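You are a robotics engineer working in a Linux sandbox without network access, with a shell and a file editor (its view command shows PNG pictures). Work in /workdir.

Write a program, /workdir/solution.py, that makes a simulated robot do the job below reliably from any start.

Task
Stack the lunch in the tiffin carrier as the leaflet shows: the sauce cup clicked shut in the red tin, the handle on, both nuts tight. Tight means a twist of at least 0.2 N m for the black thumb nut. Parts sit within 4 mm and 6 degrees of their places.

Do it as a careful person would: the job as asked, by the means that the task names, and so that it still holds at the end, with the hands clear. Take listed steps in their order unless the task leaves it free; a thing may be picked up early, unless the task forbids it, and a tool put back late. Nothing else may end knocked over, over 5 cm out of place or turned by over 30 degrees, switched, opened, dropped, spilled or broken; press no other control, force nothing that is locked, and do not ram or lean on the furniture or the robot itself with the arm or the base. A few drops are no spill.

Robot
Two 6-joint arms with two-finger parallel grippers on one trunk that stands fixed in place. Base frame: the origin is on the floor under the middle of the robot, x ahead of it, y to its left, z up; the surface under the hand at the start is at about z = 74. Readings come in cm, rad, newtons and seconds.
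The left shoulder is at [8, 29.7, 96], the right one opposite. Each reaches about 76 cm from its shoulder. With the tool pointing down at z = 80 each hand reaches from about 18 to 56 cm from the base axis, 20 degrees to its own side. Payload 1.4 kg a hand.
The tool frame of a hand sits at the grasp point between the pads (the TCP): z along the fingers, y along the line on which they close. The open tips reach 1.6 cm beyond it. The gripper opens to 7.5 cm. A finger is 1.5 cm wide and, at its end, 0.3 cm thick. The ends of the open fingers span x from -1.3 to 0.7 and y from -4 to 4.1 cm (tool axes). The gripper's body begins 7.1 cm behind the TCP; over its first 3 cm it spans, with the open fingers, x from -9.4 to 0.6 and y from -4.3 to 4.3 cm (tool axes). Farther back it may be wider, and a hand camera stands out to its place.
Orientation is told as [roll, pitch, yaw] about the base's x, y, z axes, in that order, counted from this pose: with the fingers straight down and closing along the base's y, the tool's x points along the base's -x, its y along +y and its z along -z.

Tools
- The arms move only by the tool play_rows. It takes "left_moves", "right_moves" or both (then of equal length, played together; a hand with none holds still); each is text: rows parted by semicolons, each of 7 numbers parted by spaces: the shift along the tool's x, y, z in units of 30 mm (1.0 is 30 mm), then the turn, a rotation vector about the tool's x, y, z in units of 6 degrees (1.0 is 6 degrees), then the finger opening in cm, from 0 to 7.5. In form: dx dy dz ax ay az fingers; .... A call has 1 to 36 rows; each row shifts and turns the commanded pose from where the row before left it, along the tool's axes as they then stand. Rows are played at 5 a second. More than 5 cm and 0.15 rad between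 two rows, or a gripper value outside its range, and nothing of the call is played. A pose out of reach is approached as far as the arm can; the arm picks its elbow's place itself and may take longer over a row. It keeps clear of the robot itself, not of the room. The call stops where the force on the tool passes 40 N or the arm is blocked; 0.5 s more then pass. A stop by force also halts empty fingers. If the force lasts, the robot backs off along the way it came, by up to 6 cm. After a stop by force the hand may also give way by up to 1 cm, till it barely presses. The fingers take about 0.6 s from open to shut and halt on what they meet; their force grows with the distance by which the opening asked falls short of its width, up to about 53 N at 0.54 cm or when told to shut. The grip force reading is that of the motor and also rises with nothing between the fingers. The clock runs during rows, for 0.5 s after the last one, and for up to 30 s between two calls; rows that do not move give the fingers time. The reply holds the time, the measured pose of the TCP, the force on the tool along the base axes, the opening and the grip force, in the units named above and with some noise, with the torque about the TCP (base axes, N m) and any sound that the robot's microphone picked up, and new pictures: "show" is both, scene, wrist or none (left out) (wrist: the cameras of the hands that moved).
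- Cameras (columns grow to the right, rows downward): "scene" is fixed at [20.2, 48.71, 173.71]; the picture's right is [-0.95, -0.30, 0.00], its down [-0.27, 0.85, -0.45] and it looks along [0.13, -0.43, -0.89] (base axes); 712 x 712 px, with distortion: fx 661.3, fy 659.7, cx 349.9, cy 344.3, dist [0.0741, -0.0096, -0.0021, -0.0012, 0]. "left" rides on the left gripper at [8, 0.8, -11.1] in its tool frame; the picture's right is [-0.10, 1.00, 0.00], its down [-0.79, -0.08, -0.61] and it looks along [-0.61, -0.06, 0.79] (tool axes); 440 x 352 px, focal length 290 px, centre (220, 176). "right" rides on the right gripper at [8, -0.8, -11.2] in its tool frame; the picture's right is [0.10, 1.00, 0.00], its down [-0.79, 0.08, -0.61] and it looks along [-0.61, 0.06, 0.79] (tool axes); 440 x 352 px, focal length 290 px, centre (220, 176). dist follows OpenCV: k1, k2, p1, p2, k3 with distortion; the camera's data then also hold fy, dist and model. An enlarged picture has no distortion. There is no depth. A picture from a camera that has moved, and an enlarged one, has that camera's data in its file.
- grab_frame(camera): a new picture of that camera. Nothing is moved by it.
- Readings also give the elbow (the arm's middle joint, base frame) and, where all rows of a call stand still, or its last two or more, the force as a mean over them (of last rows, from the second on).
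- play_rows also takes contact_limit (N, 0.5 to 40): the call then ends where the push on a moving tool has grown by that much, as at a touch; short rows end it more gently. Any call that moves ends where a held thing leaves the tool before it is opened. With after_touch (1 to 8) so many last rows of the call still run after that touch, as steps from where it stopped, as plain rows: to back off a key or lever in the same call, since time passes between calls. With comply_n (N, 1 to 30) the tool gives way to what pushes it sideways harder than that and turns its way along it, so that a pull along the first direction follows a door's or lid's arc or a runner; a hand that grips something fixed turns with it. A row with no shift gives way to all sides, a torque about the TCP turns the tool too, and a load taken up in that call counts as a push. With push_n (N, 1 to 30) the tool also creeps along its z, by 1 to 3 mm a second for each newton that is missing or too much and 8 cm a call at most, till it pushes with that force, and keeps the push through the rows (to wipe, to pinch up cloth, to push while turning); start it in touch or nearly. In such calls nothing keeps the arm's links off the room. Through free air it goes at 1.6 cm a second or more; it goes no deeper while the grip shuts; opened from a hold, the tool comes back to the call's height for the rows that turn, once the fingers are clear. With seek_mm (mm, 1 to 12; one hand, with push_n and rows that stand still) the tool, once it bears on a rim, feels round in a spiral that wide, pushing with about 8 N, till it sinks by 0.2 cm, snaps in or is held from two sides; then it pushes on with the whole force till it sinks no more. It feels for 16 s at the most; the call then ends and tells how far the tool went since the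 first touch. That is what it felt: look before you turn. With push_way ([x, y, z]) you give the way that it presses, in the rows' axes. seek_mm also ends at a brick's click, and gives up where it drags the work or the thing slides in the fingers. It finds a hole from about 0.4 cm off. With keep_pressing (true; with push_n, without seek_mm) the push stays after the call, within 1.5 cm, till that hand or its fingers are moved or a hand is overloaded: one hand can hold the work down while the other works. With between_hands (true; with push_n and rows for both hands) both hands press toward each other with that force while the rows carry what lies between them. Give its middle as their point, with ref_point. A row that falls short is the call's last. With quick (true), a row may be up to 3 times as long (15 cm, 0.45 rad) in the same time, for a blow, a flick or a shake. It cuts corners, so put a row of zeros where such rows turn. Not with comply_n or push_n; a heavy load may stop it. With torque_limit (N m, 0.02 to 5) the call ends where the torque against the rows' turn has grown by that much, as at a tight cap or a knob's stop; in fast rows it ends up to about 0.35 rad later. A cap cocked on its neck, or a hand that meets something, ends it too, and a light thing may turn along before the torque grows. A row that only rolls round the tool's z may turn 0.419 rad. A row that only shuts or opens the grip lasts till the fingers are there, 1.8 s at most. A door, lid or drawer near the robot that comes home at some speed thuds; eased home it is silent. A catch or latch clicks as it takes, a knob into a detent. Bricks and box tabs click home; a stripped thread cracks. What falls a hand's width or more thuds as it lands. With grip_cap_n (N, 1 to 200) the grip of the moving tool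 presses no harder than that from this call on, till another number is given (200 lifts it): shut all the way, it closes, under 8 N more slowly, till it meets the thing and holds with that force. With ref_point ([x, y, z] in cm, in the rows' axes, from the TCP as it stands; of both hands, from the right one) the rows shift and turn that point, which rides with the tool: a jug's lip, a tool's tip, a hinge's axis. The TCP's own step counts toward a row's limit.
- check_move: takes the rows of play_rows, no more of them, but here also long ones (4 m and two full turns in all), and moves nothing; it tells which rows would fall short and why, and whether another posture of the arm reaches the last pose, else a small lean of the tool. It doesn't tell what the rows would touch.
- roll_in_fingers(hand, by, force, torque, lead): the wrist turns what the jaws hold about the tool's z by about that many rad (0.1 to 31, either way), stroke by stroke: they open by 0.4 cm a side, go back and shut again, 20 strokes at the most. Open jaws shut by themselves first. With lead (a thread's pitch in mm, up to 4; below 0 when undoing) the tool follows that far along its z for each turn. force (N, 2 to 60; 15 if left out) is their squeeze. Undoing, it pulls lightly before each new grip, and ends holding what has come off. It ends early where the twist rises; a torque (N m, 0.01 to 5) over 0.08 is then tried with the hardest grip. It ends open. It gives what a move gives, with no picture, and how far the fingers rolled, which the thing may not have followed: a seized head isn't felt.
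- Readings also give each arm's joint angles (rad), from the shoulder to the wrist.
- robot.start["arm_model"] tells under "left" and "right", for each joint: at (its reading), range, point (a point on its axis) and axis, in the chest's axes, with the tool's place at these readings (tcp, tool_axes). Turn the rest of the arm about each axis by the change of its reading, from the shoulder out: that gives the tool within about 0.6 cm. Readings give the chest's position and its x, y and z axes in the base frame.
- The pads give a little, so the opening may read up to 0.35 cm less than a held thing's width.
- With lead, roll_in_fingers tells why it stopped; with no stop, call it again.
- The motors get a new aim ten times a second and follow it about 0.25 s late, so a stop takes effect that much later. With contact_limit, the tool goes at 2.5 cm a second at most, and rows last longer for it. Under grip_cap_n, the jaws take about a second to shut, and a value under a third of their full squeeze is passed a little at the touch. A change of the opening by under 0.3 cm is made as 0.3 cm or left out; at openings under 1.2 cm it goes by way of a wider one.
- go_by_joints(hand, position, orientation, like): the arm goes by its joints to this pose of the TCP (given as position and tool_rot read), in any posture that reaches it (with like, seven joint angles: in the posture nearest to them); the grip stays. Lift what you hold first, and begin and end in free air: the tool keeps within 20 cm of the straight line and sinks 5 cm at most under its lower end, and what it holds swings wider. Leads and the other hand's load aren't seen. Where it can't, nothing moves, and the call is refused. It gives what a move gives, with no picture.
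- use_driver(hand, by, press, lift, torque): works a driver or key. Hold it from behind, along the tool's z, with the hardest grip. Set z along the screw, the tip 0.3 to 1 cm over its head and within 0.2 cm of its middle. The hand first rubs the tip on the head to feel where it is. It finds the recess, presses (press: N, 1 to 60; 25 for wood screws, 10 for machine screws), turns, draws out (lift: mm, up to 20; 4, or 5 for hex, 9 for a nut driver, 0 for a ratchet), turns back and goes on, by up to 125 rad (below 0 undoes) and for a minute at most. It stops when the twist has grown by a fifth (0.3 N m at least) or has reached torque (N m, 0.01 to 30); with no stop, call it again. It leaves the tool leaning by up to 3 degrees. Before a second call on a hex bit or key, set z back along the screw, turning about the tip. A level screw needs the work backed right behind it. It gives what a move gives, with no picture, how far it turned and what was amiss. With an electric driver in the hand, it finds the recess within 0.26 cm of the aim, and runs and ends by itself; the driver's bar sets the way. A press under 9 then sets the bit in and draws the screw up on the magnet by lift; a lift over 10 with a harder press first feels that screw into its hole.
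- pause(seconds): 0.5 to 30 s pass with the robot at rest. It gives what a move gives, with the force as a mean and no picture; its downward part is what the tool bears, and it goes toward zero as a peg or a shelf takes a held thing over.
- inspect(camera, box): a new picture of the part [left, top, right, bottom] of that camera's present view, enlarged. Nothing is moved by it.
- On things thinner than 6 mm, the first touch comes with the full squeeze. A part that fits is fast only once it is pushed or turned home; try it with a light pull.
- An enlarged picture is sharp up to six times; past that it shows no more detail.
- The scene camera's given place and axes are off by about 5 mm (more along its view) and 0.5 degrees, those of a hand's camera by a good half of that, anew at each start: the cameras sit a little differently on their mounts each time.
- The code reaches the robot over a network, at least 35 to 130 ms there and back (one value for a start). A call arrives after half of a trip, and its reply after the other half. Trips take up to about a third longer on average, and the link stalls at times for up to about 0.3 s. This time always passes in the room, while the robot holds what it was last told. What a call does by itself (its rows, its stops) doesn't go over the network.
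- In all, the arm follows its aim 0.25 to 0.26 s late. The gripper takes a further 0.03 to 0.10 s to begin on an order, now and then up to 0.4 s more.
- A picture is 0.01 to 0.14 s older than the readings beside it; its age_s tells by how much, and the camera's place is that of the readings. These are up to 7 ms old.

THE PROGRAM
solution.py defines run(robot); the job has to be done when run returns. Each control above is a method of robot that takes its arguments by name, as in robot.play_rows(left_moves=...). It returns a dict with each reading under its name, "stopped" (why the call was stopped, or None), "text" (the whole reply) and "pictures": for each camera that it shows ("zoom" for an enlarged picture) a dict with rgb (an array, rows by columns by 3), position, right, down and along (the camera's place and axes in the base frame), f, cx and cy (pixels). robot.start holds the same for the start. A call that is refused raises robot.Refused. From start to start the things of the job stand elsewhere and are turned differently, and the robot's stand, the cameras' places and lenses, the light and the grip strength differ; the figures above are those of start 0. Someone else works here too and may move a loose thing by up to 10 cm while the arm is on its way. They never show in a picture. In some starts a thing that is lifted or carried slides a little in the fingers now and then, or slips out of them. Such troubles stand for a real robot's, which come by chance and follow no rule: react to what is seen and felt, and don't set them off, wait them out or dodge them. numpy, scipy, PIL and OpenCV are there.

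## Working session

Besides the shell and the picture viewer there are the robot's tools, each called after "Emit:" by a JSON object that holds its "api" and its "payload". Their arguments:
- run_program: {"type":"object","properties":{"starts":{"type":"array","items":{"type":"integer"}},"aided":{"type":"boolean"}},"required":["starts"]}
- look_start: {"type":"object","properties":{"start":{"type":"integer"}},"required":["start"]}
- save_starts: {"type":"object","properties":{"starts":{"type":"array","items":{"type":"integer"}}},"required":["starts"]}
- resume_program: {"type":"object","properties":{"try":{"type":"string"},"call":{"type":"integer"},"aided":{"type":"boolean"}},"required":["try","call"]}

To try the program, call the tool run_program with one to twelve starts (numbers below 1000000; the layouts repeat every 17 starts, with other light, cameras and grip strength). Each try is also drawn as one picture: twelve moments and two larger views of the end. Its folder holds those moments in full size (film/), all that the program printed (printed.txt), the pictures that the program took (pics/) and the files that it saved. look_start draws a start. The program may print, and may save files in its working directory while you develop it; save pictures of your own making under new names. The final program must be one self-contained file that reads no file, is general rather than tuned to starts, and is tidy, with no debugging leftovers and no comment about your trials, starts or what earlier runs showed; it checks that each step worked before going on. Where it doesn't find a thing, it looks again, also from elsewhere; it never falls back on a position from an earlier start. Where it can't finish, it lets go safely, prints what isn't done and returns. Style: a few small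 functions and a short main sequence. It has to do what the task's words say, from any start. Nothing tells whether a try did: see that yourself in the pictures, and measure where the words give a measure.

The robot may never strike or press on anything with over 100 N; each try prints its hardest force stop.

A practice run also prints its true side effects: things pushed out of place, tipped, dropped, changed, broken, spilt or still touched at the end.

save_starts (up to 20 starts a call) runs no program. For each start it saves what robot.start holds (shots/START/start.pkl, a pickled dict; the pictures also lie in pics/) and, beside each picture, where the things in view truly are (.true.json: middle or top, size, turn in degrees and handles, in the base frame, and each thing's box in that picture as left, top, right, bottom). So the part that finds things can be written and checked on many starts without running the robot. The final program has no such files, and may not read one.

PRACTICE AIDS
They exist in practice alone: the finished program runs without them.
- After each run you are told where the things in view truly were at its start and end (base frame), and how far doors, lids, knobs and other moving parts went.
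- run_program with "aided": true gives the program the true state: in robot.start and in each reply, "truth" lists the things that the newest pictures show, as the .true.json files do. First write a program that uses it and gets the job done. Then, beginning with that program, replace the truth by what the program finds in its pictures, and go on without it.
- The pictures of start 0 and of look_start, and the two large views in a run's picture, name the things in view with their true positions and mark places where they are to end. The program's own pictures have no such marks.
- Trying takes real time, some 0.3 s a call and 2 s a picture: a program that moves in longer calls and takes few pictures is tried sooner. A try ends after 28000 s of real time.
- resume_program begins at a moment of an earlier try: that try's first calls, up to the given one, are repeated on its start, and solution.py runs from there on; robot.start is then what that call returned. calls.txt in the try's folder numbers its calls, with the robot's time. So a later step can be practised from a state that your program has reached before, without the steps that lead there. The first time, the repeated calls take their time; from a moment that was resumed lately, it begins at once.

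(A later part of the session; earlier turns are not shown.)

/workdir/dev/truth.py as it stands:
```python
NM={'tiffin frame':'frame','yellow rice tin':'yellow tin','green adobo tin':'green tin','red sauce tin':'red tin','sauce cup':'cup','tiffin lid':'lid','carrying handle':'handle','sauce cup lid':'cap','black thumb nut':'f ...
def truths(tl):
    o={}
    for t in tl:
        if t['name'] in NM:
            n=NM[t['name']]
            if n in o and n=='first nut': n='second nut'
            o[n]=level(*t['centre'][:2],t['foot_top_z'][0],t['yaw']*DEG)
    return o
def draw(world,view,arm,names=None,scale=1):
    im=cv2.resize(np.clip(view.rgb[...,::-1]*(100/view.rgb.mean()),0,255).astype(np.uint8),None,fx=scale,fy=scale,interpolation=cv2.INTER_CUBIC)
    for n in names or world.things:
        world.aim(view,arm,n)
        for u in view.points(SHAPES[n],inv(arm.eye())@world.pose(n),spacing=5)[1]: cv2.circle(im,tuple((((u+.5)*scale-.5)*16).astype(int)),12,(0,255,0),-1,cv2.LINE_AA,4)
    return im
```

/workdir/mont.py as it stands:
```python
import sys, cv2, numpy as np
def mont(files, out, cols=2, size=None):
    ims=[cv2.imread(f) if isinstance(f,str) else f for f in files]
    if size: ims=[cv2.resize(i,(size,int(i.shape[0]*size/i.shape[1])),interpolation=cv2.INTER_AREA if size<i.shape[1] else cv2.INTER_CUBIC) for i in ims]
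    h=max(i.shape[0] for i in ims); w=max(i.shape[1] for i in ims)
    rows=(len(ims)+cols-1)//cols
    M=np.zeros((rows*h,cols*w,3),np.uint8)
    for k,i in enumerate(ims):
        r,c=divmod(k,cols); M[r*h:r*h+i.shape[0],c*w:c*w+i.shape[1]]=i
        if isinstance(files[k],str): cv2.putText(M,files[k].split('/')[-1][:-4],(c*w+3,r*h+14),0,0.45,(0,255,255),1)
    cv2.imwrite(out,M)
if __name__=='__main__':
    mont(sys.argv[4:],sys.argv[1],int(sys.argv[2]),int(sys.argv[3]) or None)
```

```bash
cd /workdir; cat src/p5*.py src/p6*.py src/p7*.py
```

```text
# ---------------------------------------------------------------- an arm

PLAY = np.array([0.12, 0.08, 0.08, 0.12, 0.12, 0.12]) * DEG
PLAY_TRAVEL = np.array([0.005, 0.15, 0.15, 0.1, 0.05, 0.05])
FRICTION = np.array([0.04, 0.18, 0.08, 0.4, 0.4, 0.4]) * DEG
OPEN = 7.5
POLAR_SCALE = np.array([1, 40, 1, 22, 22, 22])


def shortened(chain, clear):
    """The chain with its corners cut as far as the legs stay clear."""
    points, short = [p for a, b in zip(chain, chain[1:]) for p in np.linspace(a, b, 3)[1:]], chain[:1]
    while points:
        far = next(i for i in reversed(range(len(points))) if i == 0 or clear(short[-1], points[i]))
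        short, points = short + [points[far]], points[far + 1:]
    return short


def connect(start, goal, low, high, clear):
    """A chain of clear legs from start to goal within the bounds, or None. A tree of ways is grown from each end."""
    if clear(start, goal):
        return [start, goal]
    length = lambda a, b: np.linalg.norm((a - b) * POLAR_SCALE)
    trees = [[start]], [[goal]]
    for turn in range(1500):
        mine, theirs, target = trees[turn % 2], trees[1 - turn % 2], RANDOM.uniform(low, high)
        way = min(mine, key=lambda way: length(way[-1], target))
        step = way[-1] + (target - way[-1]) * min(1, RANDOM.uniform(3, 12) / length(way[-1], target))
        if clear(way[-1], step):
            mine.append(way + [step])
            other = min(theirs, key=lambda way: length(way[-1], step))
            if clear(step, other[-1]):
                chain = (mine[-1] + other[::-1])[::-1 if turn % 2 else 1]
                return shortened(shortened(chain[::-1], clear)[::-1], clear)
    return None


class Arm:
    """Moves one arm. Poses are true ones: the readings are corrected by the errors that the filter has learnt."""

    def __init__(self, world, side):
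        self.world, self.robot, self.errors, self.side = world, world.robot, world.errors, side
        self.origin = pose(np.add(self.robot.start['chest position'], (6, 30 if side == 'left' else -30, 0)))
        sigmas = dict(base=[0.4, 0.4, 0.6, 0.008, 0.008, 0.008], offsets=[1.5 * DEG] * 6, sag=[0.4 * DEG] * 3,
                      play=PLAY, camera=[0.25] * 3 + [0.005] * 3)
        self.groups = [(side, name) for name in sigmas]
        for name, sigma in sigmas.items():
            self.errors.renew((side, name), np.array(sigma))
        self.q, self.opening, self.mount, self.drag, self.planned = None, OPEN, None, np.zeros(6), []
        self.read(self.robot.start)
        self.lens = self.view(self.robot.start['pictures'][side])

    def read(self, reply):
        R = Rotation.from_euler('xyz', reply[self.side + '_tool_rot'])
        self.reading = pose(reply[self.side + '_position'], R.as_rotvec()) @ DOWN
        q = joints(inv(self.origin) @ self.reading)
        if self.q is not None:
            self.errors.renew((self.side, 'play'), PLAY, np.exp(-np.abs(q - self.q) / PLAY_TRAVEL))
        self.q, self.width = q, reply[self.side + '_grip_width']
        return reply

    def base(self):
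        return self.origin @ pose(*self.errors[self.side, 'base'].reshape(2, 3))

    def joint_errors(self, q):
        upper, fore, hand = np.sin([q[1], q[1] + q[2] - BEND, q[1] + q[2] + q[3]])
        sag = self.errors[self.side, 'sag'] * [upper + 0.7 * fore + 0.2 * hand, fore + 0.3 * hand, hand]
        return self.errors[self.side, 'offsets'] + self.errors[self.side, 'play'] + np.r_[0, sag, 0, 0]

    def tool(self):
        return self.base() @ links(self.q + self.joint_errors(self.q))[3]

    def eye(self):
        return self.tool() @ self.mount @ pose(*self.errors[self.side, 'camera'].reshape(2, 3))

    def solve(self, T):
        """The joint readings at which the tool truly has the pose T."""
        q = joints(inv(self.base()) @ T)
        return q - self.joint_errors(q)

    def parts(self, q=None, width=None):
        """The arm's solids with their poses, the hand's body first."""
        q, width = self.q if q is None else q, self.width if width is None else width
        *limbs, tool = self.base() @ np.array(links(q + self.joint_errors(q)))
        fingers = [(finger, tool @ pose((0, s * width / 2, 0))) for s, finger in zip((-1, 1), FINGERS)]
        return [(part, tool) for part in (*HAND, CAMERA)] + fingers + list(zip(ARM, limbs))

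    def cargo(self):
        """The hull of what the hand holds, with its pose in the tool's frame."""
        return [(Block(SHAPES[name].points, step=9), inv(self.tool()) @ self.world.pose(name)) for name in self.world.load(self)]

    @contextmanager
    def imagined(self, T):
        """Lets the arm stand at T in thought."""
        q, self.q = self.q, self.solve(T)
        yield
        self.q = q

    def view(self, picture):
        axes = Rotation.from_matrix(np.c_[picture['right'], picture['down'], picture['along']])
        self.mount = inv(self.reading) @ pose(picture['position'], axes.as_rotvec())
        return View(picture)

    def picture(self, points=None):
        """A new picture, enlarged on the points if they fill only a small part of it."""
        if points is not None:
            size = self.lens.size
            u = self.lens.project(apply(inv(self.eye()), points)).clip(0, size)
            half = size * np.clip(((np.ptp(u, axis=0) / 2 + 10) / size).max(), 0.11, 0.5)
            middle = np.clip((u.min(0) + u.max(0)) / 2, half, size - half)
            if half[0] < 0.4 * size[0]:
                corners = np.r_[middle - half, middle + half].round().astype(int).tolist()
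                return self.view(self.robot.inspect(camera=self.side, box=corners)['pictures']['zoom'])
        return self.view(self.robot.grab_frame(camera=self.side)['pictures'][self.side])

    def play(self, poses, rest=1, **options):
        """Passes through the poses, a row each, and rests for some rows. Gives the last reply.

        Each joint is aimed ahead by what its friction drags it back.
        """
        path, before, stations = [self.q, *map(self.solve, poses)], self.drag, [self.reading]
        for a, b in zip(path, path[1:]):
            self.drag = self.drag + (FRICTION * np.sign(b - a) - self.drag) * (1 - np.exp(-np.abs(b - a) / (0.15 * DEG)))
            stations.append(self.origin @ links(b + self.drag - before)[3])
        steps = [twist(inv(A) @ B) for A, B in zip(stations, stations[1:])] + [np.zeros(6)] * rest
        rows = [' '.join(f'{v:.4f}' for v in (*step[:3] / 3, *step[3:] / (6 * DEG), self.opening)) for step in steps]
        for i in range(0, len(rows), 36):
            reply = self.read(self.robot.play_rows(**{self.side + '_moves': ';'.join(rows[i:i + 36])}, **options))
            if reply['stopped']:
                break
        return reply

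    def move(self, T, step=1.5, **options):
        """Moves the tool in a straight line. Gives the reply."""
        start = self.tool()
        shift, turn = T[:3, 3] - start[:3, 3], twist(inv(start) @ T)[3:]
        count = int(max(np.linalg.norm(shift) / step, np.linalg.norm(turn) / 0.08)) + 1
        return self.play([pose(shift * t) @ start @ pose(turn=turn * t) for t in np.arange(1, count + 1) / count], **options)

    def settle(self, T, within=0.04):
        """Moves to T and works off what friction leaves of the way."""
        for _ in range(4):
            self.move(T)
            distance, angle = gap(self.tool(), T)
            if distance + 7 * angle < 2 * within:
                break

    def fingers(self, opening, **options):
        self.opening = opening
        return self.play([], rest=5, **options)

    def distance(self, X):
        return np.linalg.norm(np.asarray(X)[..., :2] - self.origin[:2, 3], axis=-1)

    def polar(self, T):
        """A tool pose as radius, heading, height, yaw from the heading, tilt and lean."""
        x, y, z = T[:3, 3] - self.origin[:3, 3]
        lean, pitch, yaw = Rotation.from_matrix((T @ DOWN)[:3, :3]).as_euler('xyz')
        return np.array([np.hypot(x, y), np.arctan2(y, x), z, wrap(yaw - np.arctan2(y, x)), -pitch, lean])

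    def from_polar(self, radius, heading, z, yaw, tilt, lean):
        place = apply(self.origin, (radius * np.cos(heading), radius * np.sin(heading), z))
        return tool_pose(place, heading + yaw, tilt, lean)

    def route(self, T):
        """Poses a row apart on a free way to T, or None. What the hand holds stays level on it."""
        clearance, load = self.world.obstacles(self), self.cargo()
        start, goal = self.polar(self.tool()), self.polar(T)
        ends = [(E[:3, 3], clearance(self.solve(E), self.width, load)) for E in (self.tool(), T)]

        def free(point):
            P = self.from_polar(*point)
            needed = min([2.5] + [room - 0.3 + 0.15 * np.linalg.norm(P[:3, 3] - place) for place, room in ends])
            q = self.solve(P)
            return joint_room(q) > min(0, joint_room(self.q) - 0.02) and clearance(q, self.width, load) > needed

        def leg(a, b):
            d = b - a
            count = int(max(np.linalg.norm(d * POLAR_SCALE) / 2, 12.5 * (abs(d[1] + d[3]) + abs(d[4:]).sum()))) + 2
            return [a + d * t for t in 0.5 - 0.5 * np.cos(np.linspace(0, np.pi, count + 1)[1:])]

        low = np.minimum(start, goal) - (12, 0.3, 0, 0.6, 0, 0)
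        high = np.maximum(start, goal) + (4, 0.3, 14, 0.6, 0 if load else 0.5, 0)
        low[0] = max(low[0], 17)
        chain = connect(start, goal, low, high, lambda a, b: all(map(free, leg(a, b)[::-4])) and all(map(free, leg(a, b))))
        return chain and [self.from_polar(*point) for a, b in zip(chain, chain[1:]) for point in leg(a, b)]

    def follow(self, poses):
        if self.play(poses)['stopped']:
            raise Trouble(f'the {self.side} arm was stopped on its way')

    def travel(self, T):
        poses = self.route(T) or self.route(T)
        if not poses:
            raise Trouble(f'the {self.side} arm finds no free way')
        self.follow(poses)




# ---------------------------------------------------------------- looking


def park(arm):
    """Takes the hand up and out to its own side."""
    T = arm.from_polar(23, 0.9 * np.sign(arm.origin[1, 3]), 6, 0, 5 * DEG, 0)
    if gap(arm.tool(), T)[0] > 3:
        arm.travel(T)


def park_both(world):
    """Parks the arms, first the one that is not hemmed in by the other."""
    left, right = world.arms.values()
    with suppress(Trouble):
        park(left)
    park(right)
    park(left)


def view_poses(arm, centre, distances, slopes, sights, rolls=(0,)):
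    """Tool poses in reach from which the camera sees the centre, as (pose, camera place, distance, slope).

    The sight is the angle between the line of view and the tool's z; from 34 degrees on the view runs between the fingers.
    """
    swings = arm.polar(pose(centre))[1] + np.radians(np.arange(-90, 91, 15))
    for distance, slope, yaw in itertools.product(distances, np.radians(slopes), swings):
        ray = level(*centre, yaw) @ pose(turn=(0, slope, 0)) @ pose((-distance, 0, 0))
        eye = ray[:3, 3]
        for sight, roll in itertools.product(np.radians(sights), np.radians(rolls)) if eye[0] > 8 else ():
            T = ray @ pose(turn=(roll, 0, 0)) @ tool_pose((0, 0, 0), 0, np.pi / 2 - sight) @ pose(-arm.mount[:3, 3])
            if arm.distance(T[:3, 3]) > 17 and joint_room(arm.solve(T)) > 0.05:
                yield T, eye, distance, slope


def go_to_first(arm, poses):
    """Travels to the first of the poses to which there is a free way. Tells whether there was one."""
    clearance, load = arm.world.obstacles(arm), arm.cargo()
    free = (T for T in poses if joint_room(arm.solve(T)) > 0.04 and clearance(arm.solve(T), arm.width, load) > 1.5)
    way = next(filter(None, map(arm.route, itertools.islice(free, 6))), None)
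    if way:
        arm.follow(way)
    return bool(way)


def good_views(arm, names, elsewhere=False):
    """Tool poses from which the arm's camera sees the things, the best first."""
    world = arm.world
    centre = np.mean([apply(world.pose(name), SHAPES[name].middle) for name in names], 0)
    bodies = {name: world.bodies([name, arm.side, 'frame', *RODS]) for name in names}
    now = centre - arm.eye()[:3, 3]

    def worth(T, eye, distance, slope):
        q, seen = arm.solve(T), []
        fingers = [part for part in arm.parts(q) if part[0] in FINGERS]
        for name, others in bodies.items():
            shape, P = SHAPES[name], world.pose(name)
            X, *_, weight = shape.sample(shape.edges, apply(inv(P), eye), 0.8)
            X = apply(P, X)
            shown = arm.lens.inside(arm.lens.project(apply(inv(T @ arm.mount), X))) & in_sight(X, others + fingers, eye)
            seen.append(min(shown @ weight ** 2 / (weight @ weight), 0.8))
        alike = (centre - eye) @ now / distance / np.linalg.norm(now)
        ease = distance / 100 + 0.25 * abs(slope - 42 * DEG) + 0.02 * abs(q[4:]).sum()
        return (seen[0] + 2 * np.mean(seen)) / 2 - ease - elsewhere * np.exp(6 * (alike - 1))

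    options = view_poses(arm, centre, (27, 33, 39, 45, 51), (25, 35, 45, 55, 65), (20, 30), (-60, -30, 0, 30, 60))
    return [view[0] for view in sorted(options, key=lambda view: -worth(*view))]


def watch(arm, names, elsewhere=False):
    return go_to_first(arm, good_views(arm, names, elsewhere))


def overlook(arm, centre):
    """Brings the arm's camera high over a place, with the fingers above the height of the rods."""
    options = view_poses(arm, np.r_[centre[:2], TABLE + 2], (36, 40, 44, 48), (45, 52, 60, 68, 76), [19])
    options = [view for view in options if view[0][2, 3] > TABLE + ROD_TOP + 5 and view[0][0, 3] < 46]
    options.sort(key=lambda view: view[2] / 20 + abs(view[3] - 58 * DEG) + 0.3 * abs(arm.solve(view[0])[4:]).sum())
    return go_to_first(arm, [view[0] for view in options])


def nearest_arm(world, place):
    return min(world.arms.values(), key=lambda arm: arm.distance(place))


def find(world, name, centre, reach):
    """Finds a thing near the centre: from where the camera is, then from other places and farther around."""
    world.things.pop(name, None)
    arm = nearest_arm(world, centre)
    for attempt in range(12):
        if attempt:
            angle = 2.4 * attempt
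            aim = centre[:2] + (attempt > 1) * min(4 + 1.5 * attempt, 18) * np.array([np.cos(angle), np.sin(angle)])
            arm = nearest_arm(world, aim)
            park(world.other(arm))
            if not overlook(arm, aim):
                continue
        view = arm.picture()
        for known in list(world.things):
            world.measure(view, arm, known)
        if world.search(view, arm, name, centre, reach + 10 * (attempt > 5)):
            return
    raise Trouble(f'the {name} is not to be seen')


def survey(world):
    """Finds all things. Each arm begins ahead of itself; a tin leads to its tray, and the tray to the rest."""
    place = lambda name: world.pose(name)[:3, 3]
    park_both(world)
    for side, tin, tray, others in (('right', 'red tin', 'brown tray', ('lid', 'handle')),
                                    ('left', 'yellow tin', 'grey tray', ('green tin', 'cap', 'cup', *NUTS))):
        ahead = apply(world.arms[side].origin, (34, -10, 0))
        park(world.other(world.arms[side]))
        overlook(world.arms[side], ahead)
        find(world, tin, ahead, 25)
        find(world, tray, place(tin), 15)
        for name in others:
            find(world, name, place(tray), 15)
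    find(world, 'frame', (place('grey tray') + place('brown tray')) / 2, 15)


# ---------------------------------------------------------------- planning

TIN_GRIP = Grip(width=0.33, opening=1.8, tips=3.35, force=200)
NUT_GRIP = Grip(width=2.6, opening=3.9, tips=0.4, force=200)
GRIPS = {'frame': Grip(0.58, 3.0, 13.0, 200), 'yellow tin': TIN_GRIP, 'green tin': TIN_GRIP, 'red tin': TIN_GRIP,
         'cup': Grip(4.1, 5.2, 1.05, 12), 'cap': Grip(4.8, 5.9, 0.25, 12), 'lid': Grip(3.0, 4.6, 1.6, 200),
         'handle': Grip(1.6, 5.0, 6.1, 200), 'first nut': NUT_GRIP, 'second nut': NUT_GRIP}
# In the leaflet's order: on what each part sits and how high, the two heights at which it is lined up on its
# way down, and what else shows where its seat is.
SEATS = {'yellow tin': Seat('frame', 0.6, (17.0, 16.1), RODS),
         'green tin': Seat('frame', 5.2, (17.0, 16.1), RODS),
         'red tin': Seat('frame', 9.8, (17.0, 16.1), RODS),
         'cup': Seat('red tin', 0.7, (6.2, 1.9), ('red tin',)),
         'cap': Seat('cup', 2.1, (5.6, 3.3), ('red tin',)),
         'lid': Seat('red tin', 4.4, (10.2, 5.6), ('red tin',)),
         'handle': Seat('frame', 14.5, (20.4, 19.55), RODS),
         'first nut': Seat('first rod', -0.3, (1.4, 0.4), ('first rod', 'handle')),
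         'second nut': Seat('second rod', -0.3, (1.4, 0.4), ('second rod', 'handle'))}
Carry = namedtuple('Carry', 'cost arm grasp turn')


def lift_of(name):
    """How far over its grasp the hand is clear of a thing."""
    return SHAPES[name].height - GRIPS[name].tips + 2.4


def grasps(name, tilts):
    """The tool poses in which a thing can be held, in the thing's own frame."""
    around = np.radians(np.arange(0, 360, 15))
    across = around[np.abs(np.sin(around)) > 0.7]
    if 'tin' in name:
        spots = [(5.35 * np.cos(a), 5.35 * np.sin(a), a + s * np.pi / 2) for a in across for s in (-1, 1)]
    elif name == 'frame':
        spots = [(x, 0, a) for x in (-ROD, ROD) for a in across]
    else:
        spots = [(0, 0, a) for a in (around[::12] if name == 'handle' else around)]
    from_pads = pose((0 if name in NUTS else 0.4, 0, -0.7))
    upright = [tool_pose((x, y, GRIPS[name].tips + 0.9 * np.cos(tilt) + np.sin(tilt)), yaw, tilt) @ from_pads
               for tilt in np.radians(tilts) for x, y, yaw in spots]
    leans = np.radians((0, -15, 15, -30, 30) if name == 'handle' else [0])
    return [pose((0, 0, 7.4), (lean, 0, 0)) @ pose((0, 0, -7.4)) @ G for lean in leans for G in upright]


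def alike(name):
    """The turns that leave a thing the same."""
    return [level(0, 0, 0, a) for a in np.arange(0, 6.28, SHAPES[name].period or 15 * DEG)]


def strain(arm, without):
    """A function that tells how awkward it is to work at a tool pose and to rise from it; infinite if impossible."""
    clearance, known = arm.world.obstacles(arm, [arm.world.other(arm).side, *without]), {}

    def cost(T, width, rise):
        qs = [arm.solve(raised(T, h)) for h in (0, rise / 2, rise)]
        room = min(map(joint_room, qs))
        if room < 0.04:
            return np.inf
        free = min(clearance(q, width) for q in qs)
        crowding = 0.1 * max(38 - arm.world.other(arm).distance(T[:3, 3]), 0)
        return 0.1 / room + 0.5 / free + (1 + T[2, 2]) * 3 + crowding if free > 0.15 else np.inf

    def remembered(T, width, rise):
        key = (*T.round(2).ravel(), width, rise)
        if key not in known:
            known[key] = cost(T, width, rise)
        return known[key]
    return remembered


def best_carry(world, name, start, goal, rise, tilts=(0, 10, 20, 30)):
    """The easiest way for one arm to take a thing from start to goal, where it may be turned to suit."""
    best, grip = Carry(np.inf, None, None, None), GRIPS[name]
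    for arm in world.arms.values():
        costs = strain(arm, [name])
        for G in grasps(name, tilts):
            taking = costs(start @ G, grip.opening, lift_of(name))
            for turn in alike(name) if taking < best.cost else ():
                total = taking + costs(goal @ turn @ G, grip.opening, rise)
                if total < best.cost:
                    best = Carry(total, arm, G, turn)
    return best


def seat_pose(world, name, height=None):
    seat = SEATS[name]
    return raised(level(*world.pose(seat.base)[:3, 3], yaw_of(world.pose(seat.base))), seat.height if height is None else height)


def carry_to_seat(world, name, start):
    rise = SEATS[name].stations[0] + 0.6 - SEATS[name].height
    return best_carry(world, name, start, seat_pose(world, name), rise, (0,) if name in NUTS else (0, 10, 20, 30))


def places_between_trays(world, margin):
    """Places on a grid that lie so far inside the outline of both trays, and so on the table."""
    hull = ConvexHull(np.vstack([apply(world.pose(tray), SHAPES[tray].points)[:, :2] for tray in TRAYS]))
    X = np.array([(x, y, TABLE) for x in range(15, 66) for y in range(-50, 41)], float)
    return X[(X[:, :2] @ hull.equations[:, :2].T + hull.equations[:, 2]).max(1) < -margin]


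def stands(world):
    """Poses for the frame at which the hands can work on its top, the best first."""
    X, (left, right), now = places_between_trays(world, 4.5), world.arms.values(), world.pose('frame')
    X, options = X[world.off_trays(X) > 9.5], []
    for yaw in np.radians(np.arange(-90, 90, 15)):
        along = ROD * np.array([np.cos(yaw), np.sin(yaw), 0])
        rods = np.max([np.minimum(left.distance(X + s * along), right.distance(X + s * along)) for s in (-1, 1)], 0)
        cost = (3 * (rods - 36.5).clip(0) + 0.7 * (left.distance(X) - 44).clip(0) + (right.distance(X) - 42).clip(0)
                + (33 - X[:, 0]).clip(0) + 2 * abs(np.sin(yaw - 0.2)) + 0.1 * np.linalg.norm(X - now[:3, 3], axis=1))
        options.append((cost.min(), level(*X[cost.argmin()], yaw)))
    return [T for _, T in sorted(options, key=lambda option: option[0])]


def free_spots(world, name):
    """Poses at which a thing can be put down, well apart from each other, the nearest to both arms first."""
    size, places = SHAPES[name].radius, []
    X = places_between_trays(world, size)
    room = np.min([np.linalg.norm(X[:, :2] - world.pose(other)[:2, 3], axis=1) - SHAPES[other].radius
                   for other in world.things if other not in (name, *TRAYS)], 0) - size
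    X = X[(np.abs(world.off_trays(X)) > size + 2) & (room > 3)]
    for place in X[np.argsort(np.maximum(*(arm.distance(X) for arm in world.arms.values())))]:
        if all(np.linalg.norm(place - other) > 4 for other in places):
            places.append(place)
    yaws = (0, np.pi / 2) if SHAPES[name].period else (0,)
    return [level(*place[:2], world.floor(name, place), yaw) for place in places[:30] for yaw in yaws]


def relay(world, name):
    """A free spot from which a part can go to its seat, or at least one nearer to that, and the carry to it."""
    start, last, options = world.pose(name), nearest_arm(world, seat_pose(world, name)[:3, 3]), []
    for spot in free_spots(world, name):
        there = best_carry(world, name, start, spot, lift_of(name))
        if there.arm:
            onward = carry_to_seat(world, name, spot)
            options.append((there.cost + min(onward.cost, 100 + last.distance(spot[:3, 3])), spot, there, onward))
        if sum(option[0] < 100 for option in options) > 4:
            break
    for _, spot, there, onward in sorted(options, key=lambda option: option[0]):
        visits = [(there.arm, there.turn @ there.grasp)] + [(onward.arm, onward.grasp)] * bool(onward.arm)
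        if all(arm.route(raised(spot @ G, lift_of(name))) for arm, G in visits):
            return spot, there
    raise Trouble(f'the {name} is out of reach')


def add_rods(world):
    for rod, x in zip(RODS, (ROD, -ROD)):
        world.put(rod, world.pose('frame') @ pose((x, 0, ROD_TOP)), RIGID, 'frame')
```

```bash
cd /workdir; cat src/p8*.py src/p9*.py; cat dev/dbg.py dev/exp9.py dev/sim.py dev/sims.sh dev/simcp.py build.sh
```

```text
# ---------------------------------------------------------------- handling

TOUCH = 12


def holds(arm, name):
    return GRIPS[name].width * 0.8 - 0.12 < arm.width < GRIPS[name].width + 0.35


def take(arm, name, G):
    """Grips a thing with the tool at G on it."""
    world, grip, planned = arm.world, GRIPS[name], arm.world.pose(name)
    arm.fingers(grip.opening)
    arm.travel(raised(planned @ G, lift_of(name)))
    for height in (lift_of(name), 1.5):
        arm.settle(raised(world.pose(name) @ G, height), 0.15)
        world.errors.loosen(name, RESTING / 2)
        seen = world.look(arm, [name])[name]
        if seen is False or gap(world.pose(name), planned)[0] > 1.5:
            raise Trouble(f'the {name} is not where it was')
    if arm.move(world.pose(name) @ G, 0.5, contact_limit=TOUCH)['stopped']:
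        raise Trouble(f'the fingers met something at the {name}')
    arm.settle(world.pose(name) @ G, 0.06)
    arm.fingers(0, grip_cap_n=grip.force)
    if not holds(arm, name):
        raise Trouble(f'the fingers missed the {name}')
    world.put(name, world.pose(name), HELD, arm.side)


def lift(arm, name, height):
    arm.move(raised(arm.tool(), height), 0.8)
    if not holds(arm, name) or arm.world.look(arm, [name])[name] is False:
        raise Trouble(f'the {name} has slipped')


def tool_for(arm, name, T):
    """The tool pose that gives the held thing the pose T."""
    return T @ inv(arm.world.pose(name)) @ arm.tool()


def lower(arm, name, goal, heights):
    """Lowers the held thing through goal(height) for each of the heights. Tells whether nothing stopped it."""
    for height in heights:
        T = tool_for(arm, name, goal(height))
        if arm.move(T, 0.4, contact_limit=TOUCH)['stopped'] or arm.tool()[2, 3] > T[2, 3] + 0.3:
            return False
    return True


def let_go(arm, name, T, rise, carrier=None):
    """Opens the fingers on a thing that now rests at T, and rises from it."""
    arm.fingers(GRIPS[name].opening)
    arm.world.put(name, T, HELD if carrier else RESTING, carrier)
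    arm.move(raised(arm.tool(), rise), 1.0)
    spread_fingers(arm)


def spread_fingers(arm):
    """Opens the empty hand wide where there is room, so that its camera has a free view."""
    if arm.opening < OPEN and arm.world.obstacles(arm)(arm.q, OPEN) > 0.8:
        arm.fingers(OPEN)


def move_frame(world):
    """Draws the frame by one rod to where the hands reach its top."""
    park_both(world)
    start = world.pose('frame')
    for goal in stands(world):
        carry = best_carry(world, 'frame', start, goal, lift_of('frame'))
        if carry.arm:
            break
    else:
        raise Trouble('the frame is out of reach')
    arm, goal = carry.arm, goal @ carry.turn
    take(arm, 'frame', carry.grasp)
    shift, turn = goal[:3, 3] - start[:3, 3], wrap(yaw_of(goal) - yaw_of(start))
    way = [pose(shift * t) @ start @ level(0, 0, 0, turn * t) @ carry.grasp
           for t in np.linspace(0, 1, 2 + int(np.linalg.norm(shift) + 14 * abs(turn)))]
    arm.move(raised(way[0], 1.2), 0.5)
    arm.play([raised(T, 1.2) for T in way])
    arm.move(way[-1], 0.4)
    let_go(arm, 'frame', goal, lift_of('frame'))
    world.errors.loosen('frame', 2 * RESTING)
    watch(arm, ['frame'])
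    if not world.look(arm, ['frame'])['frame']:
        find(world, 'frame', goal[:3, 3], 10)
    add_rods(world)


def set_down(arm, name, spot):
    """Puts the held thing down on a free spot."""
    arm.travel(tool_for(arm, name, raised(spot, 3)))
    arm.world.errors.loosen(name, HELD)
    arm.world.look(arm, [name])
    lower(arm, name, lambda height: raised(spot, height), (1.0, 0.4, 0.0))
    let_go(arm, name, spot, lift_of(name))


def fetch(world, name):
    """Takes up a part so that it can be seated, if need be by way of spots that both arms reach."""
    for _ in range(4):
        park_both(world)
        carry = carry_to_seat(world, name, world.pose(name))
        spot, carry = (None, carry) if carry.arm else relay(world, name)
        take(carry.arm, name, carry.grasp)
        lift(carry.arm, name, 4)
        if spot is None:
            return carry
        set_down(carry.arm, name, spot @ carry.turn)
    raise Trouble(f'the {name} is out of reach')


def stack(world):
    """The frame and what is on it."""
    return [name for name in world.things if 'frame' in world.groups(name)]


def post_watcher(arm, name, goal, elsewhere=False):
    """Brings the other arm's camera to where it sees the held part come down on its seat."""
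    seat, watcher = SEATS[name], arm.world.other(arm)
    way = [tool_for(arm, name, goal(height)) for height in spread(seat.stations[0], seat.height, 4)]
    spread_fingers(watcher)
    with arm.imagined(way[0]):
        views = good_views(watcher, [name, *seat.marks], elsewhere)
    arm.planned = [part for T in way for part in arm.parts(arm.solve(T))]
    try:
        go_to_first(watcher, views)
    finally:
        arm.planned = []


def observe(arm, name):
    """Measures a part and the stack with both cameras. Tells whether the part was seen, and whether the stack was."""
    world = arm.world
    looks = [world.look(eye, [name, *SEATS[name].marks], stack(world)) for eye in (world.other(arm), arm)]
    seen = {thing for look in looks for thing in look if look[thing]}
    return name in seen, bool(seen - {name})


def miss(world, name, T):
    """How far a part's two ends are from those of the pose T: sideways, and in height."""
    ends = np.array([(x, 0, 3) for x in (-1, 1)]) * (min(SHAPES[name].radius, ROD), 0, SHAPES[name].period > 0)
    off = apply(world.pose(name), ends) - apply(T, ends)
    return np.linalg.norm(off[:, :2], axis=1).max(), np.abs(off[:, 2]).max()


def line_up(arm, name, goal, height):
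    """Steers the held part to goal(height). Where one line of view leaves doubt, the watcher takes another."""
    world = arm.world
    for attempt in range(10):
        arm.settle(tool_for(arm, name, goal(height)))
        seen = all(observe(arm, name))
        if not seen or world.doubt(name, SEATS[name].base) > 0.075 + 0.015 * attempt:
            world.errors.loosen(name, HELD * (not seen))
            post_watcher(arm, name, goal, elsewhere=True)
            seen = all(observe(arm, name))
        aside, above = miss(world, name, goal(height))
        if seen and aside < 0.06 + 0.005 * attempt and above < 0.15:
            return
    raise Trouble(f'the {name} could not be lined up')


def bring(carry, name):
    """Carries the held part over its seat and lines it up there. Gives its pose for each height."""
    arm, world, seat = carry.arm, carry.arm.world, SEATS[name]
    goal = lambda height: seat_pose(world, name, height) @ carry.turn
    over = lambda: tool_for(arm, name, goal(seat.stations[0] + 0.6))
    radius, heading, z, *angles = arm.polar(over())
    go_to_first(arm, [arm.from_polar(max(radius - back, 20), heading + swing * np.sign(arm.origin[1, 3]), z + up, *angles)
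                      for swing in (0.15, 0.4, 0.7) for up in (0, 3, 6) for back in (12, 16)])
    post_watcher(arm, name, goal)
    world.errors.loosen('frame', RESTING / 2)
    seen = set(world.look(world.other(arm), stack(world)).values())
    if False in seen and True not in seen:
        raise Trouble('the frame is not where it was')
    world.look(world.other(arm), seat.marks, stack(world))
    arm.travel(over())
    world.errors.loosen(name, HELD)
    for height in seat.stations:
        line_up(arm, name, goal, height)
    return goal


# ---------------------------------------------------------------- the steps of the job

def check_seated(arm, name, goal):
    """Makes sure that a part that was let go sits in its place."""
    world, height = arm.world, SEATS[name].height
    world.errors.loosen('frame', RESTING / 2)
    for attempt in range(3):
        if attempt:
            watch(world.other(arm), [name], elsewhere=True)
        if all(observe(arm, name)):
            T = world.pose(name)
            aside, above = miss(world, name, goal(height))
            if aside < 0.4 and above < 0.25 and T[2, 2] > np.cos(4 * DEG):
                return world.put(name, level(*T[:2, 3], goal(height)[2, 3], yaw_of(T)), SEATED, 'frame')
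    raise Trouble(f'the {name} does not sit right')


def seat_part(world, name):
    """Takes a part, lines it up over its seat and lets it down there."""
    carry, seat = fetch(world, name), SEATS[name]
    arm, goal, height = carry.arm, bring(carry, name), seat.stations[1]
    if seat.base == 'frame':
        entered = lower(arm, name, goal, height - np.array([0.5, 1.1, 1.9]))
        height -= 1.9
        world.errors.loosen(name, HELD)
        world.errors.loosen('frame', RESTING / 4)
        if not entered or not observe(arm, name)[0] or max(miss(world, name, goal(height))) > 0.7:
            raise Trouble(f'the {name} missed a rod')
        lower(arm, name, goal, spread(height, seat.height + 1.0, 4)[1:])
    lower(arm, name, goal, seat.height + np.array([0.6, 0.3, 0.0]))
    let_go(arm, name, goal(seat.height), seat.stations[0] - seat.height, 'frame')
    check_seated(arm, name, goal)
    return arm


def press_cap(arm):
    """Presses the cap home with the shut fingers, harder each time until it snaps."""
    world = arm.world
    arm.fingers(0, grip_cap_n=200)
    top = apply(world.pose('cap'), (0, 0, SHAPES['cap'].height))
    on_cap = pose(top - apply(arm.tool(), (0, 0, 1.6))) @ arm.tool()
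    for height in (4, 1, 0.2):
        arm.settle(raised(on_cap, height), 0.08)
    down = (-arm.tool()[2, :3]).round(3).tolist()
    snapped = any('snap' in arm.play([], rest=15, push_n=force, push_way=down)['text'] for force in (12, 20, 30))
    arm.settle(raised(on_cap, 6), 0.3)
    spread_fingers(arm)
    if not snapped:
        raise Trouble('the cap did not click shut')


import pickle, time, base64, zlib, traceback
FITS = []; _state = dict(n=0, call=0); _logf = []
def log(*a): _logf.append(f"{_state['call']:4d} " + ' '.join(str(x) for x in a))
np.set_printoptions(precision=2, suppress=True, linewidth=200)
_view0 = Arm.view
def _view(self, picture):
    v = _view0(self, picture); v.picture = picture; _state['n'] += 1; v.n = _state['n']; v.side = self.side; return v
Arm.view = _view
_fit0 = View.fit
def _fit(self, shape, T, S):
    r = _fit0(self, shape, T, S); self.last = r
    if r[3] > 0.2: FITS.append(dict(n=self.n, call=_state['call'], side=self.side, pic=self.picture, name=self.name, T=T, S=S, r=r, bodies=self.tags, world=self.eye @ T @ pose(r[0][:3], r[0][3:]), mode=_state.get('mode')))
    return r
View.fit = _fit
_ALL = [*FINGERS, *HAND, CAMERA, *ARM, *SHAPES.values()]
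_aim0 = World.aim
def _aim(self, view, arm, name):
    _aim0(self, view, arm, name); view.name = name; view.eye = arm.eye()
    view.tags = [([i for i, b in enumerate(_ALL) if b is body][0], T.astype(np.float32)) for body, T in view.bodies]
World.aim = _aim
_meas0 = World.measure
def _meas(self, view, arm, name):
    _state['mode'] = 'measure'; r = _meas0(self, view, arm, name); _state['mode'] = 'search'
    if r is not None: FITS[-1]['ok'] = r; log(f'    see {arm.side[0]}#{view.n} {name} {r} hits {view.last[2]:.2f} share {view.last[3]:.2f} x {view.last[0][:3]} {np.degrees(view.last[0][3:]).round(1)}')
    return r
World.measure = _meas
_move0 = Arm.move
def _move(self, T, *a, **k):
    s = self.tool(); r = _move0(self, T, *a, **k); e = self.tool()
    log(f'   move {self.side[0]} by {T[:3,3]-s[:3,3]} err {e[:3,3]-T[:3,3]} {np.degrees(twist(inv(T)@e)[3:]).round(1)} F {r[self.side+"_wrist_force"]} w {self.width}'); return r
Arm.move = _move
def _fmt(a):
    if isinstance(a, (str, int, bool)) or a is None: return str(a)
    if isinstance(a, (float, np.floating)): return f'{a:.3f}'
    if isinstance(a, np.bool_): return str(a)
    if isinstance(a, Arm): return a.side
    if isinstance(a, Carry): return f'Carry({a.cost:.1f} {a.arm and a.arm.side} tilt {np.degrees(np.arccos(-a.grasp[2,2])) if a.arm else 0:.0f})'
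    if isinstance(a, np.ndarray) and a.shape == (4, 4): return f'{a[:3,3]}/{np.degrees(yaw_of(a)):.0f}'
    if isinstance(a, np.ndarray): return str(a)
    if isinstance(a, (tuple, list)) and len(a) < 5: return '(' + ','.join(map(_fmt, a)) + ')'
    return '.'
def _trace(name, before=False):
    f = globals().get(name)
    if not f: return
    def g(*a, **k):
        args = ' '.join(x for x in map(_fmt, a) if x != '.')
        if before: log(f'> {name} {args}')
        try: r = f(*a, **k)
        except Trouble as e:
            if not getattr(e, 'told', 0): log(f'TROUBLE in {name}: {e}'); e.told = 1; _state.get('world') and checkpoint(_state['world'], 'trouble%d' % _state['call'])
            raise
        if not before: log(f'  {name} {args} -> {_fmt(r)}')
        return r
    globals()[name] = g
for _n in 'take lift let_go move_frame set_down fetch post_watcher line_up find seat_part press_cap screw_on recover check_seated'.split(): _trace(_n, True)
for _n in 'lower miss observe carry_to_seat relay watch'.split(): _trace(_n)
_doubt0 = World.doubt
def _doubt(self, a, b):
    r = _doubt0(self, a, b); log(f'  doubt {r:.3f}'); return r
World.doubt = _doubt
def dump():
    open('log.txt', 'w').write('\n'.join(_logf) + '\n'); pickle.dump(FITS, open('fits.pkl', 'wb'))
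def checkpoint(w, tag):
    arms = {s: {k: v for k, v in a.__dict__.items() if k not in ('world', 'robot', 'errors', 'lens')} for s, a in w.arms.items()}
    lens = {s: dict(f=a.lens.f, cx=a.lens.centre[0] + .5, cy=a.lens.centre[1] + .5) for s, a in w.arms.items()}
    extra = {k: v for k, v in w.__dict__.items() if k not in ('robot', 'errors', 'arms')}
    pickle.dump(dict(call=_state['call'], errors=w.errors.__dict__, arms=arms, lens=lens, extra=extra), open(f'cp_{tag}.pkl', 'wb')); log('CHECKPOINT', tag)
def restore(robot, d):
    w = World.__new__(World); w.robot = robot; w.errors = Filter(); w.errors.__dict__.update(d['errors']); w.__dict__.update(d['extra']); w.arms = {}
    for s, x in d['arms'].items():
        a = w.arms[s] = Arm.__new__(Arm); a.__dict__.update(x); a.world, a.robot, a.errors = w, robot, w.errors
        a.lens = View(dict(rgb=np.ones((352, 440, 3), np.uint8), **d['lens'][s]))
    _state['call'] = d['call']; _state['world'] = w
    return w
class Spy:
    def __init__(s, robot): s.robot = robot; s.start = robot.start; s.Refused = robot.Refused
    def __getattr__(s, k):
        f = getattr(s.robot, k)
        def g(**a):
            r = f(**a); _state['call'] += 1
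            snd = r.get('sound') or [l for l in r['text'].split('\n') if 'sound' in l.lower() or 'heard' in l.lower()]
            if r.get('stopped') or snd: log('  !!', k, r.get('stopped'), snd)
            if k in ('roll_in_fingers',) or 'push_n' in a or 'torque_limit' in a: log('  TEXT', {x: y for x, y in a.items() if 'moves' not in x}, r['text'].replace('\n', ' | '))
            s.last = r
            return r
        return g
def tell(spy, *names):
    r = spy.grab_frame(camera='scene')
    log('TRUTH', [(t['name'], t['centre'], t['foot_top_z'], t['yaw'], t.get('tilt')) for t in r.get('truth') or [] if any(n in t['name'] for n in names)])
def guarded(f):
    t = time.process_time()
    try: f()
    except Trouble as e: print('TROUBLE', e)
    except Exception: print(traceback.format_exc()[-700:])
    finally:
        dump(); print('cpu', round(time.process_time() - t), 'calls', _state['call'])
_route0 = Arm.route
def _route(self, T):
    self.last_goal = T; r = _route0(self, T)
    if not r: log(f'  no route {self.side} {self.polar(self.tool())} -> {self.polar(T)}')
    return r
Arm.route = _route
def run(robot):
    spy=Spy(robot); w=World(spy); _state['world']=w
    def go():
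        survey(w); move_frame(w); tell(spy,'frame'); log('frame est',_fmt(w.pose('frame')))
        for n in list(SEATS)[:7]:
            checkpoint(w,n.split()[0])
            arm=seat_part(w,n); log('rel',_fmt(inv(w.pose('frame'))@w.pose(n)))
            if n=='cap': press_cap(arm)
        checkpoint(w,'nuts'); n='first nut'
        carry=fetch(w,n); goal=bring(carry,n); checkpoint(w,'over_'+carry.arm.side)
    guarded(go)
"""offline kinematic simulator: ideal motion, ideal fits"""
exec(open('/workdir/dev/ev.py').read())
FRICTION=FRICTION*0
class SimRobot:
    class Refused(Exception): pass
    def __init__(s,k):
        s.start=pickle.load(open(f'shots/{k}/start.pkl','rb')); s.T={}; s.w={}; s.mount={}; s.clock=0
        for d in ('left','right'):
            s.T[d]=pose(s.start[d+'_position'],Rotation.from_euler('xyz',s.start[d+'_tool_rot']).as_rotvec())@DOWN; s.w[d]=7.5; p=s.start['pictures'][d]
            s.mount[d]=inv(s.T[d])@pose(p['position'],Rotation.from_matrix(np.c_[p['right'],p['down'],p['along']]).as_rotvec())
    def reply(s):
        r=dict(stopped=None,text='snap. twist rose')
        for d in s.T: r.update({d+'_position':s.T[d][:3,3],d+'_tool_rot':Rotation.from_matrix((s.T[d]@DOWN)[:3,:3]).as_euler('xyz'),d+'_grip_width':s.w[d],d+'_wrist_force':[0,0,0],d+'_torque':[0,0,0]})
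        return r
    def play_rows(s,**a):
        for d in s.T:
            for row in a.get(d+'_moves','').split(';') if d+'_moves' in a else ():
                v=np.array(row.split(),float); st=np.linalg.norm(v[:3])*3,np.linalg.norm(v[3:6])*6*DEG
                if st[0]>5 or st[1]>(.419 if np.abs(v[:5]).max()<1e-3 else .15): print('ROW TOO LONG',st)
                s.T[d]=s.T[d]@pose(v[:3]*3,v[3:6]*6*DEG); s.clock+=.2
                if v[6]==0 and s.w[d]>0:
                    w=s.world; tip=apply(w.arms[d].tool(),(0,0,.7)); near=lambda n:np.linalg.norm(apply(w.pose(n),SHAPES[n].points)-tip,axis=1).min()
                    if not w.load(w.arms[d]):
                        n=min([n for n in w.things if n in GRIPS],key=lambda n:near(n)-GRIPS[n].width/2); s.w[d]=GRIPS[n].width if near(n)<GRIPS[n].width/2+.8 else 0
                else: s.w[d]=v[6] if v[6] else s.w[d]
        s.clock+=.7; return s.reply()
    def roll_in_fingers(s,**a): return s.reply()
    def pause(s,**a): return s.reply()
    def pic(s,d,box=(0,0,440,352)):
        C=s.T[d]@s.mount[d]; k=min(440/(box[2]-box[0]),9)
        return dict(rgb=BLANK,position=C[:3,3],right=C[:3,0],down=C[:3,1],along=C[:3,2],f=290*k,cx=(220-box[0])*k,cy=(176-box[1])*k)
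    def grab_frame(s,camera): return dict(pictures={camera:s.pic(camera)} if camera!='scene' else {},text='')
    def inspect(s,camera,box): return dict(pictures=dict(zoom=s.pic(camera,box)),text='')
BLANK=np.ones((352,440,3),np.uint8)
def _init(self,p): self.rgb,self.f,self.centre,self.size,self.bodies=p['rgb'],p['f'],np.array([p['cx'],p['cy']])-.5,np.array([440,352]),[]
View.__init__=_init
def _ideal(self,shape,T,S):
    X,u,normal,sign,weight,share=self.points(shape,T)
    if len(X)<12: return np.zeros(6),S,0.,0.
    blur=np.hypot(.5,.025*self.f/np.linalg.norm(T[:3,3])); J=np.einsum('ni,nik->nk',normal,self.motion(T,X)); w=.7*weight*min(1,40/len(X))/blur**2
    return np.zeros(6),np.linalg.inv(np.linalg.inv(S)+J.T@(J*w[:,None])),1.,share
View.fit=_ideal
exec(open('/workdir/dev/dbg.py').read())
def _survey(w):
    for a in w.arms.values(): park(a)
    for n,T in LAY[w.layout].items(): w.put(n,T,FOUND)
    for side,tray in (('right','brown tray'),('left','grey tray'),('right','frame')):
        a=w.arms[side]; park(w.other(a)); overlook(a,w.pose(tray)[:3,3]); w.look(a,list(w.things))
survey=_survey
def mk(k):
    r=SimRobot(k); w=World(Spy(r)); r.world=w; w.layout=k; _logf.clear(); FITS.clear(); _state.update(n=0,call=0); return w
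if __name__=='__main__':
  for k in map(int,sys.argv[1:]):
    w=mk(k); t=time.time(); msg='ok'
    try:
        survey(w); move_frame(w)
        for n in SEATS:
            if n in NUTS and 'screw_on' in globals(): screw_on(w,n)
            elif n in NUTS:
                c=fetch(w,n); g=bring(c,n); lower(c.arm,n,g,[-.3]); let_go(c.arm,n,g(-.3),2,'frame')
            else:
                a=seat_part(w,n)
                if n=='cap': press_cap(a)
    except Trouble as e: msg=str(e); os.chdir('/tmp'); checkpoint(w,f'sim{k}'); os.chdir('/workdir')
    open(f'/tmp/sim{k}.txt','w').write('\n'.join(_logf)); out=[]
    for l in _logf:
        if '> fetch' in l: out.append(l.split()[3][:3]+':')
        if 'doubt' in l: out.append('%d'%(100*float(l.split()[-1])))
        if '> post_w' in l: out.append('w')
        if 'relay' in l: out.append('R')
    print(k,msg,' '.join(out).replace(': ',':'),'calls',_state['call'],'t',round(time.time()-t),flush=True)
#!/bin/bash
export OMP_NUM_THREADS=1; cd /workdir; A=(); B=(); i=0
for k in ${@:-$(seq 0 16)}; do if ((i++%2)); then B+=($k); else A+=($k); fi; done
python3 dev/sim.py ${A[@]} > /tmp/o1 2>&1 & python3 dev/sim.py ${B[@]} > /tmp/o2 2>&1; wait; cat /tmp/o1 /tmp/o2 | sort -n
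__name__='x'
exec(open('/workdir/dev/sim.py').read())
def simcp(k,path=None):
    r=SimRobot(k%17); w=restore(Spy(r),pickle.load(open(path or f'/tmp/cp_sim{k}.pkl','rb'))); r.world=w
    for s,a in w.arms.items(): r.T[s]=a.reading; r.w[s]=a.width
    return w
def why(a,T,n=12):
    w=a.world; cl=w.obstacles(a); load=a.cargo(); s,g=a.polar(a.tool()),a.polar(T); print(a.side,s,'->',g,'other',w.other(a).polar(w.other(a).tool()))
    P=[a.from_polar(*(s+(g-s)*t)) for t in np.linspace(0,1,n)]
    print('  room ',np.array([joint_room(a.solve(p)) for p in P])); print('  clear',np.array([cl(a.solve(p),a.width,load) for p in P])); print('  q',a.q,a.solve(T))
#!/bin/bash
cat /workdir/src/p*.py "$@" > /workdir/solution.py
```

```bash
cd /workdir; ls runs | tail -20; cat dev/lib.py dev/ev.py dev/show.py
```

```text
011_start23
011_start26
011_start28
011_start32
012_start17
012_start23
012_start26
012_start28
013_start51
013_start52
013_start53
013_start54
013_start55
013_start56
013_start58
013_start59
013_start60
013_start61
013_start66
013_start67
import sys,glob,pickle,json,time,os
sys.path.insert(0,'/workdir')
from mont import mont
for _f in sorted(glob.glob('/workdir/src/p*.py')): exec(compile(open(_f).read(),_f,'exec'))
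exec(open('/workdir/dev/truth.py').read())
np.set_printoptions(precision=2,suppress=True,linewidth=160)
class Fake:
    def __init__(s,start): s.start=start
exec(open('/workdir/dev/lib.py').read())
LAY=pickle.load(open('dev/layouts.pkl','rb'))
LAY[11]['grey tray']=level(50.1,14,74,-np.pi/2)
ALL=[*FINGERS,*HAND,CAMERA,*ARM,*SHAPES.values()]
def load(d): return pickle.load(open(d+'/fits.pkl','rb'))
def fview(f):
    v=View(f['pic']); v.bodies=[(ALL[i],T.astype(float)) for i,T in f['bodies']]; return v
def fdraw(f,scale=1,r=None):
    v=fview(f); r=r or f['r']; x=r[0]
    im=cv2.resize(np.clip(v.rgb[...,::-1]*(100/v.rgb.mean()),0,255).astype(np.uint8),None,fx=scale,fy=scale,interpolation=cv2.INTER_CUBIC)
    for T,c in ((f['T'],(0,0,255)),(f['T']@pose(x[:3],x[3:]),(0,255,0))):
        for u in v.points(SHAPES[f['name']],T,spacing=7)[1]: cv2.circle(im,tuple((((u+.5)*scale-.5)*16).astype(int)),12,c,-1,cv2.LINE_AA,4)
    cv2.putText(im,f"{f['side'][0]}#{f['n']} {f['name']} {r[2]:.2f} {r[3]:.2f} {f.get('ok')}",(2,im.shape[0]-6),0,.5,(0,255,255),1); return im
exec(open('/workdir/dev/ev.py').read())
def pics(d,ns,scale=1,cols=3,out='/tmp/f.png',names=None):
    F=load(d); ims=[]
    for n in ns:
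        fs=[f for f in F if f['n']==n and f['mode']=='measure' and (not names or f['name'] in names)]
        if not fs: continue
        v=fview(fs[0]); im=cv2.resize(np.clip(v.rgb[...,::-1]*(100/v.rgb.mean()),0,255).astype(np.uint8),(440*scale,352*scale),interpolation=cv2.INTER_CUBIC); k=440*scale/v.rgb.shape[1]
        for i,f in enumerate(fs):
            v=fview(f); x=f['r'][0]
            for u in v.points(SHAPES[f['name']],f['T']@pose(x[:3],x[3:]),spacing=7)[1]: cv2.circle(im,tuple((((u+.5)*k-.5)*16).astype(int)),10,(0,255,0) if f.get('ok') else (0,0,255) if f.get('ok') is not None else (255,128,0),-1,cv2.LINE_AA,4)
            cv2.putText(im,f"{f['side'][0]}#{n} {f['name']} {f['r'][2]:.2f} {f['r'][3]:.2f}",(2,12+12*i),0,.4,(0,255,255),1)
        ims.append(im)
    ims+=[ims[0]*0]*(-len(ims)%cols); cv2.imwrite(out,np.vstack([np.hstack(ims[i:i+cols]) for i in range(0,len(ims),cols)]))
if __name__=='__main__': pics('runs/'+sys.argv[1],[int(a) for a in sys.argv[4:]],int(sys.argv[2]),int(sys.argv[3]))
```

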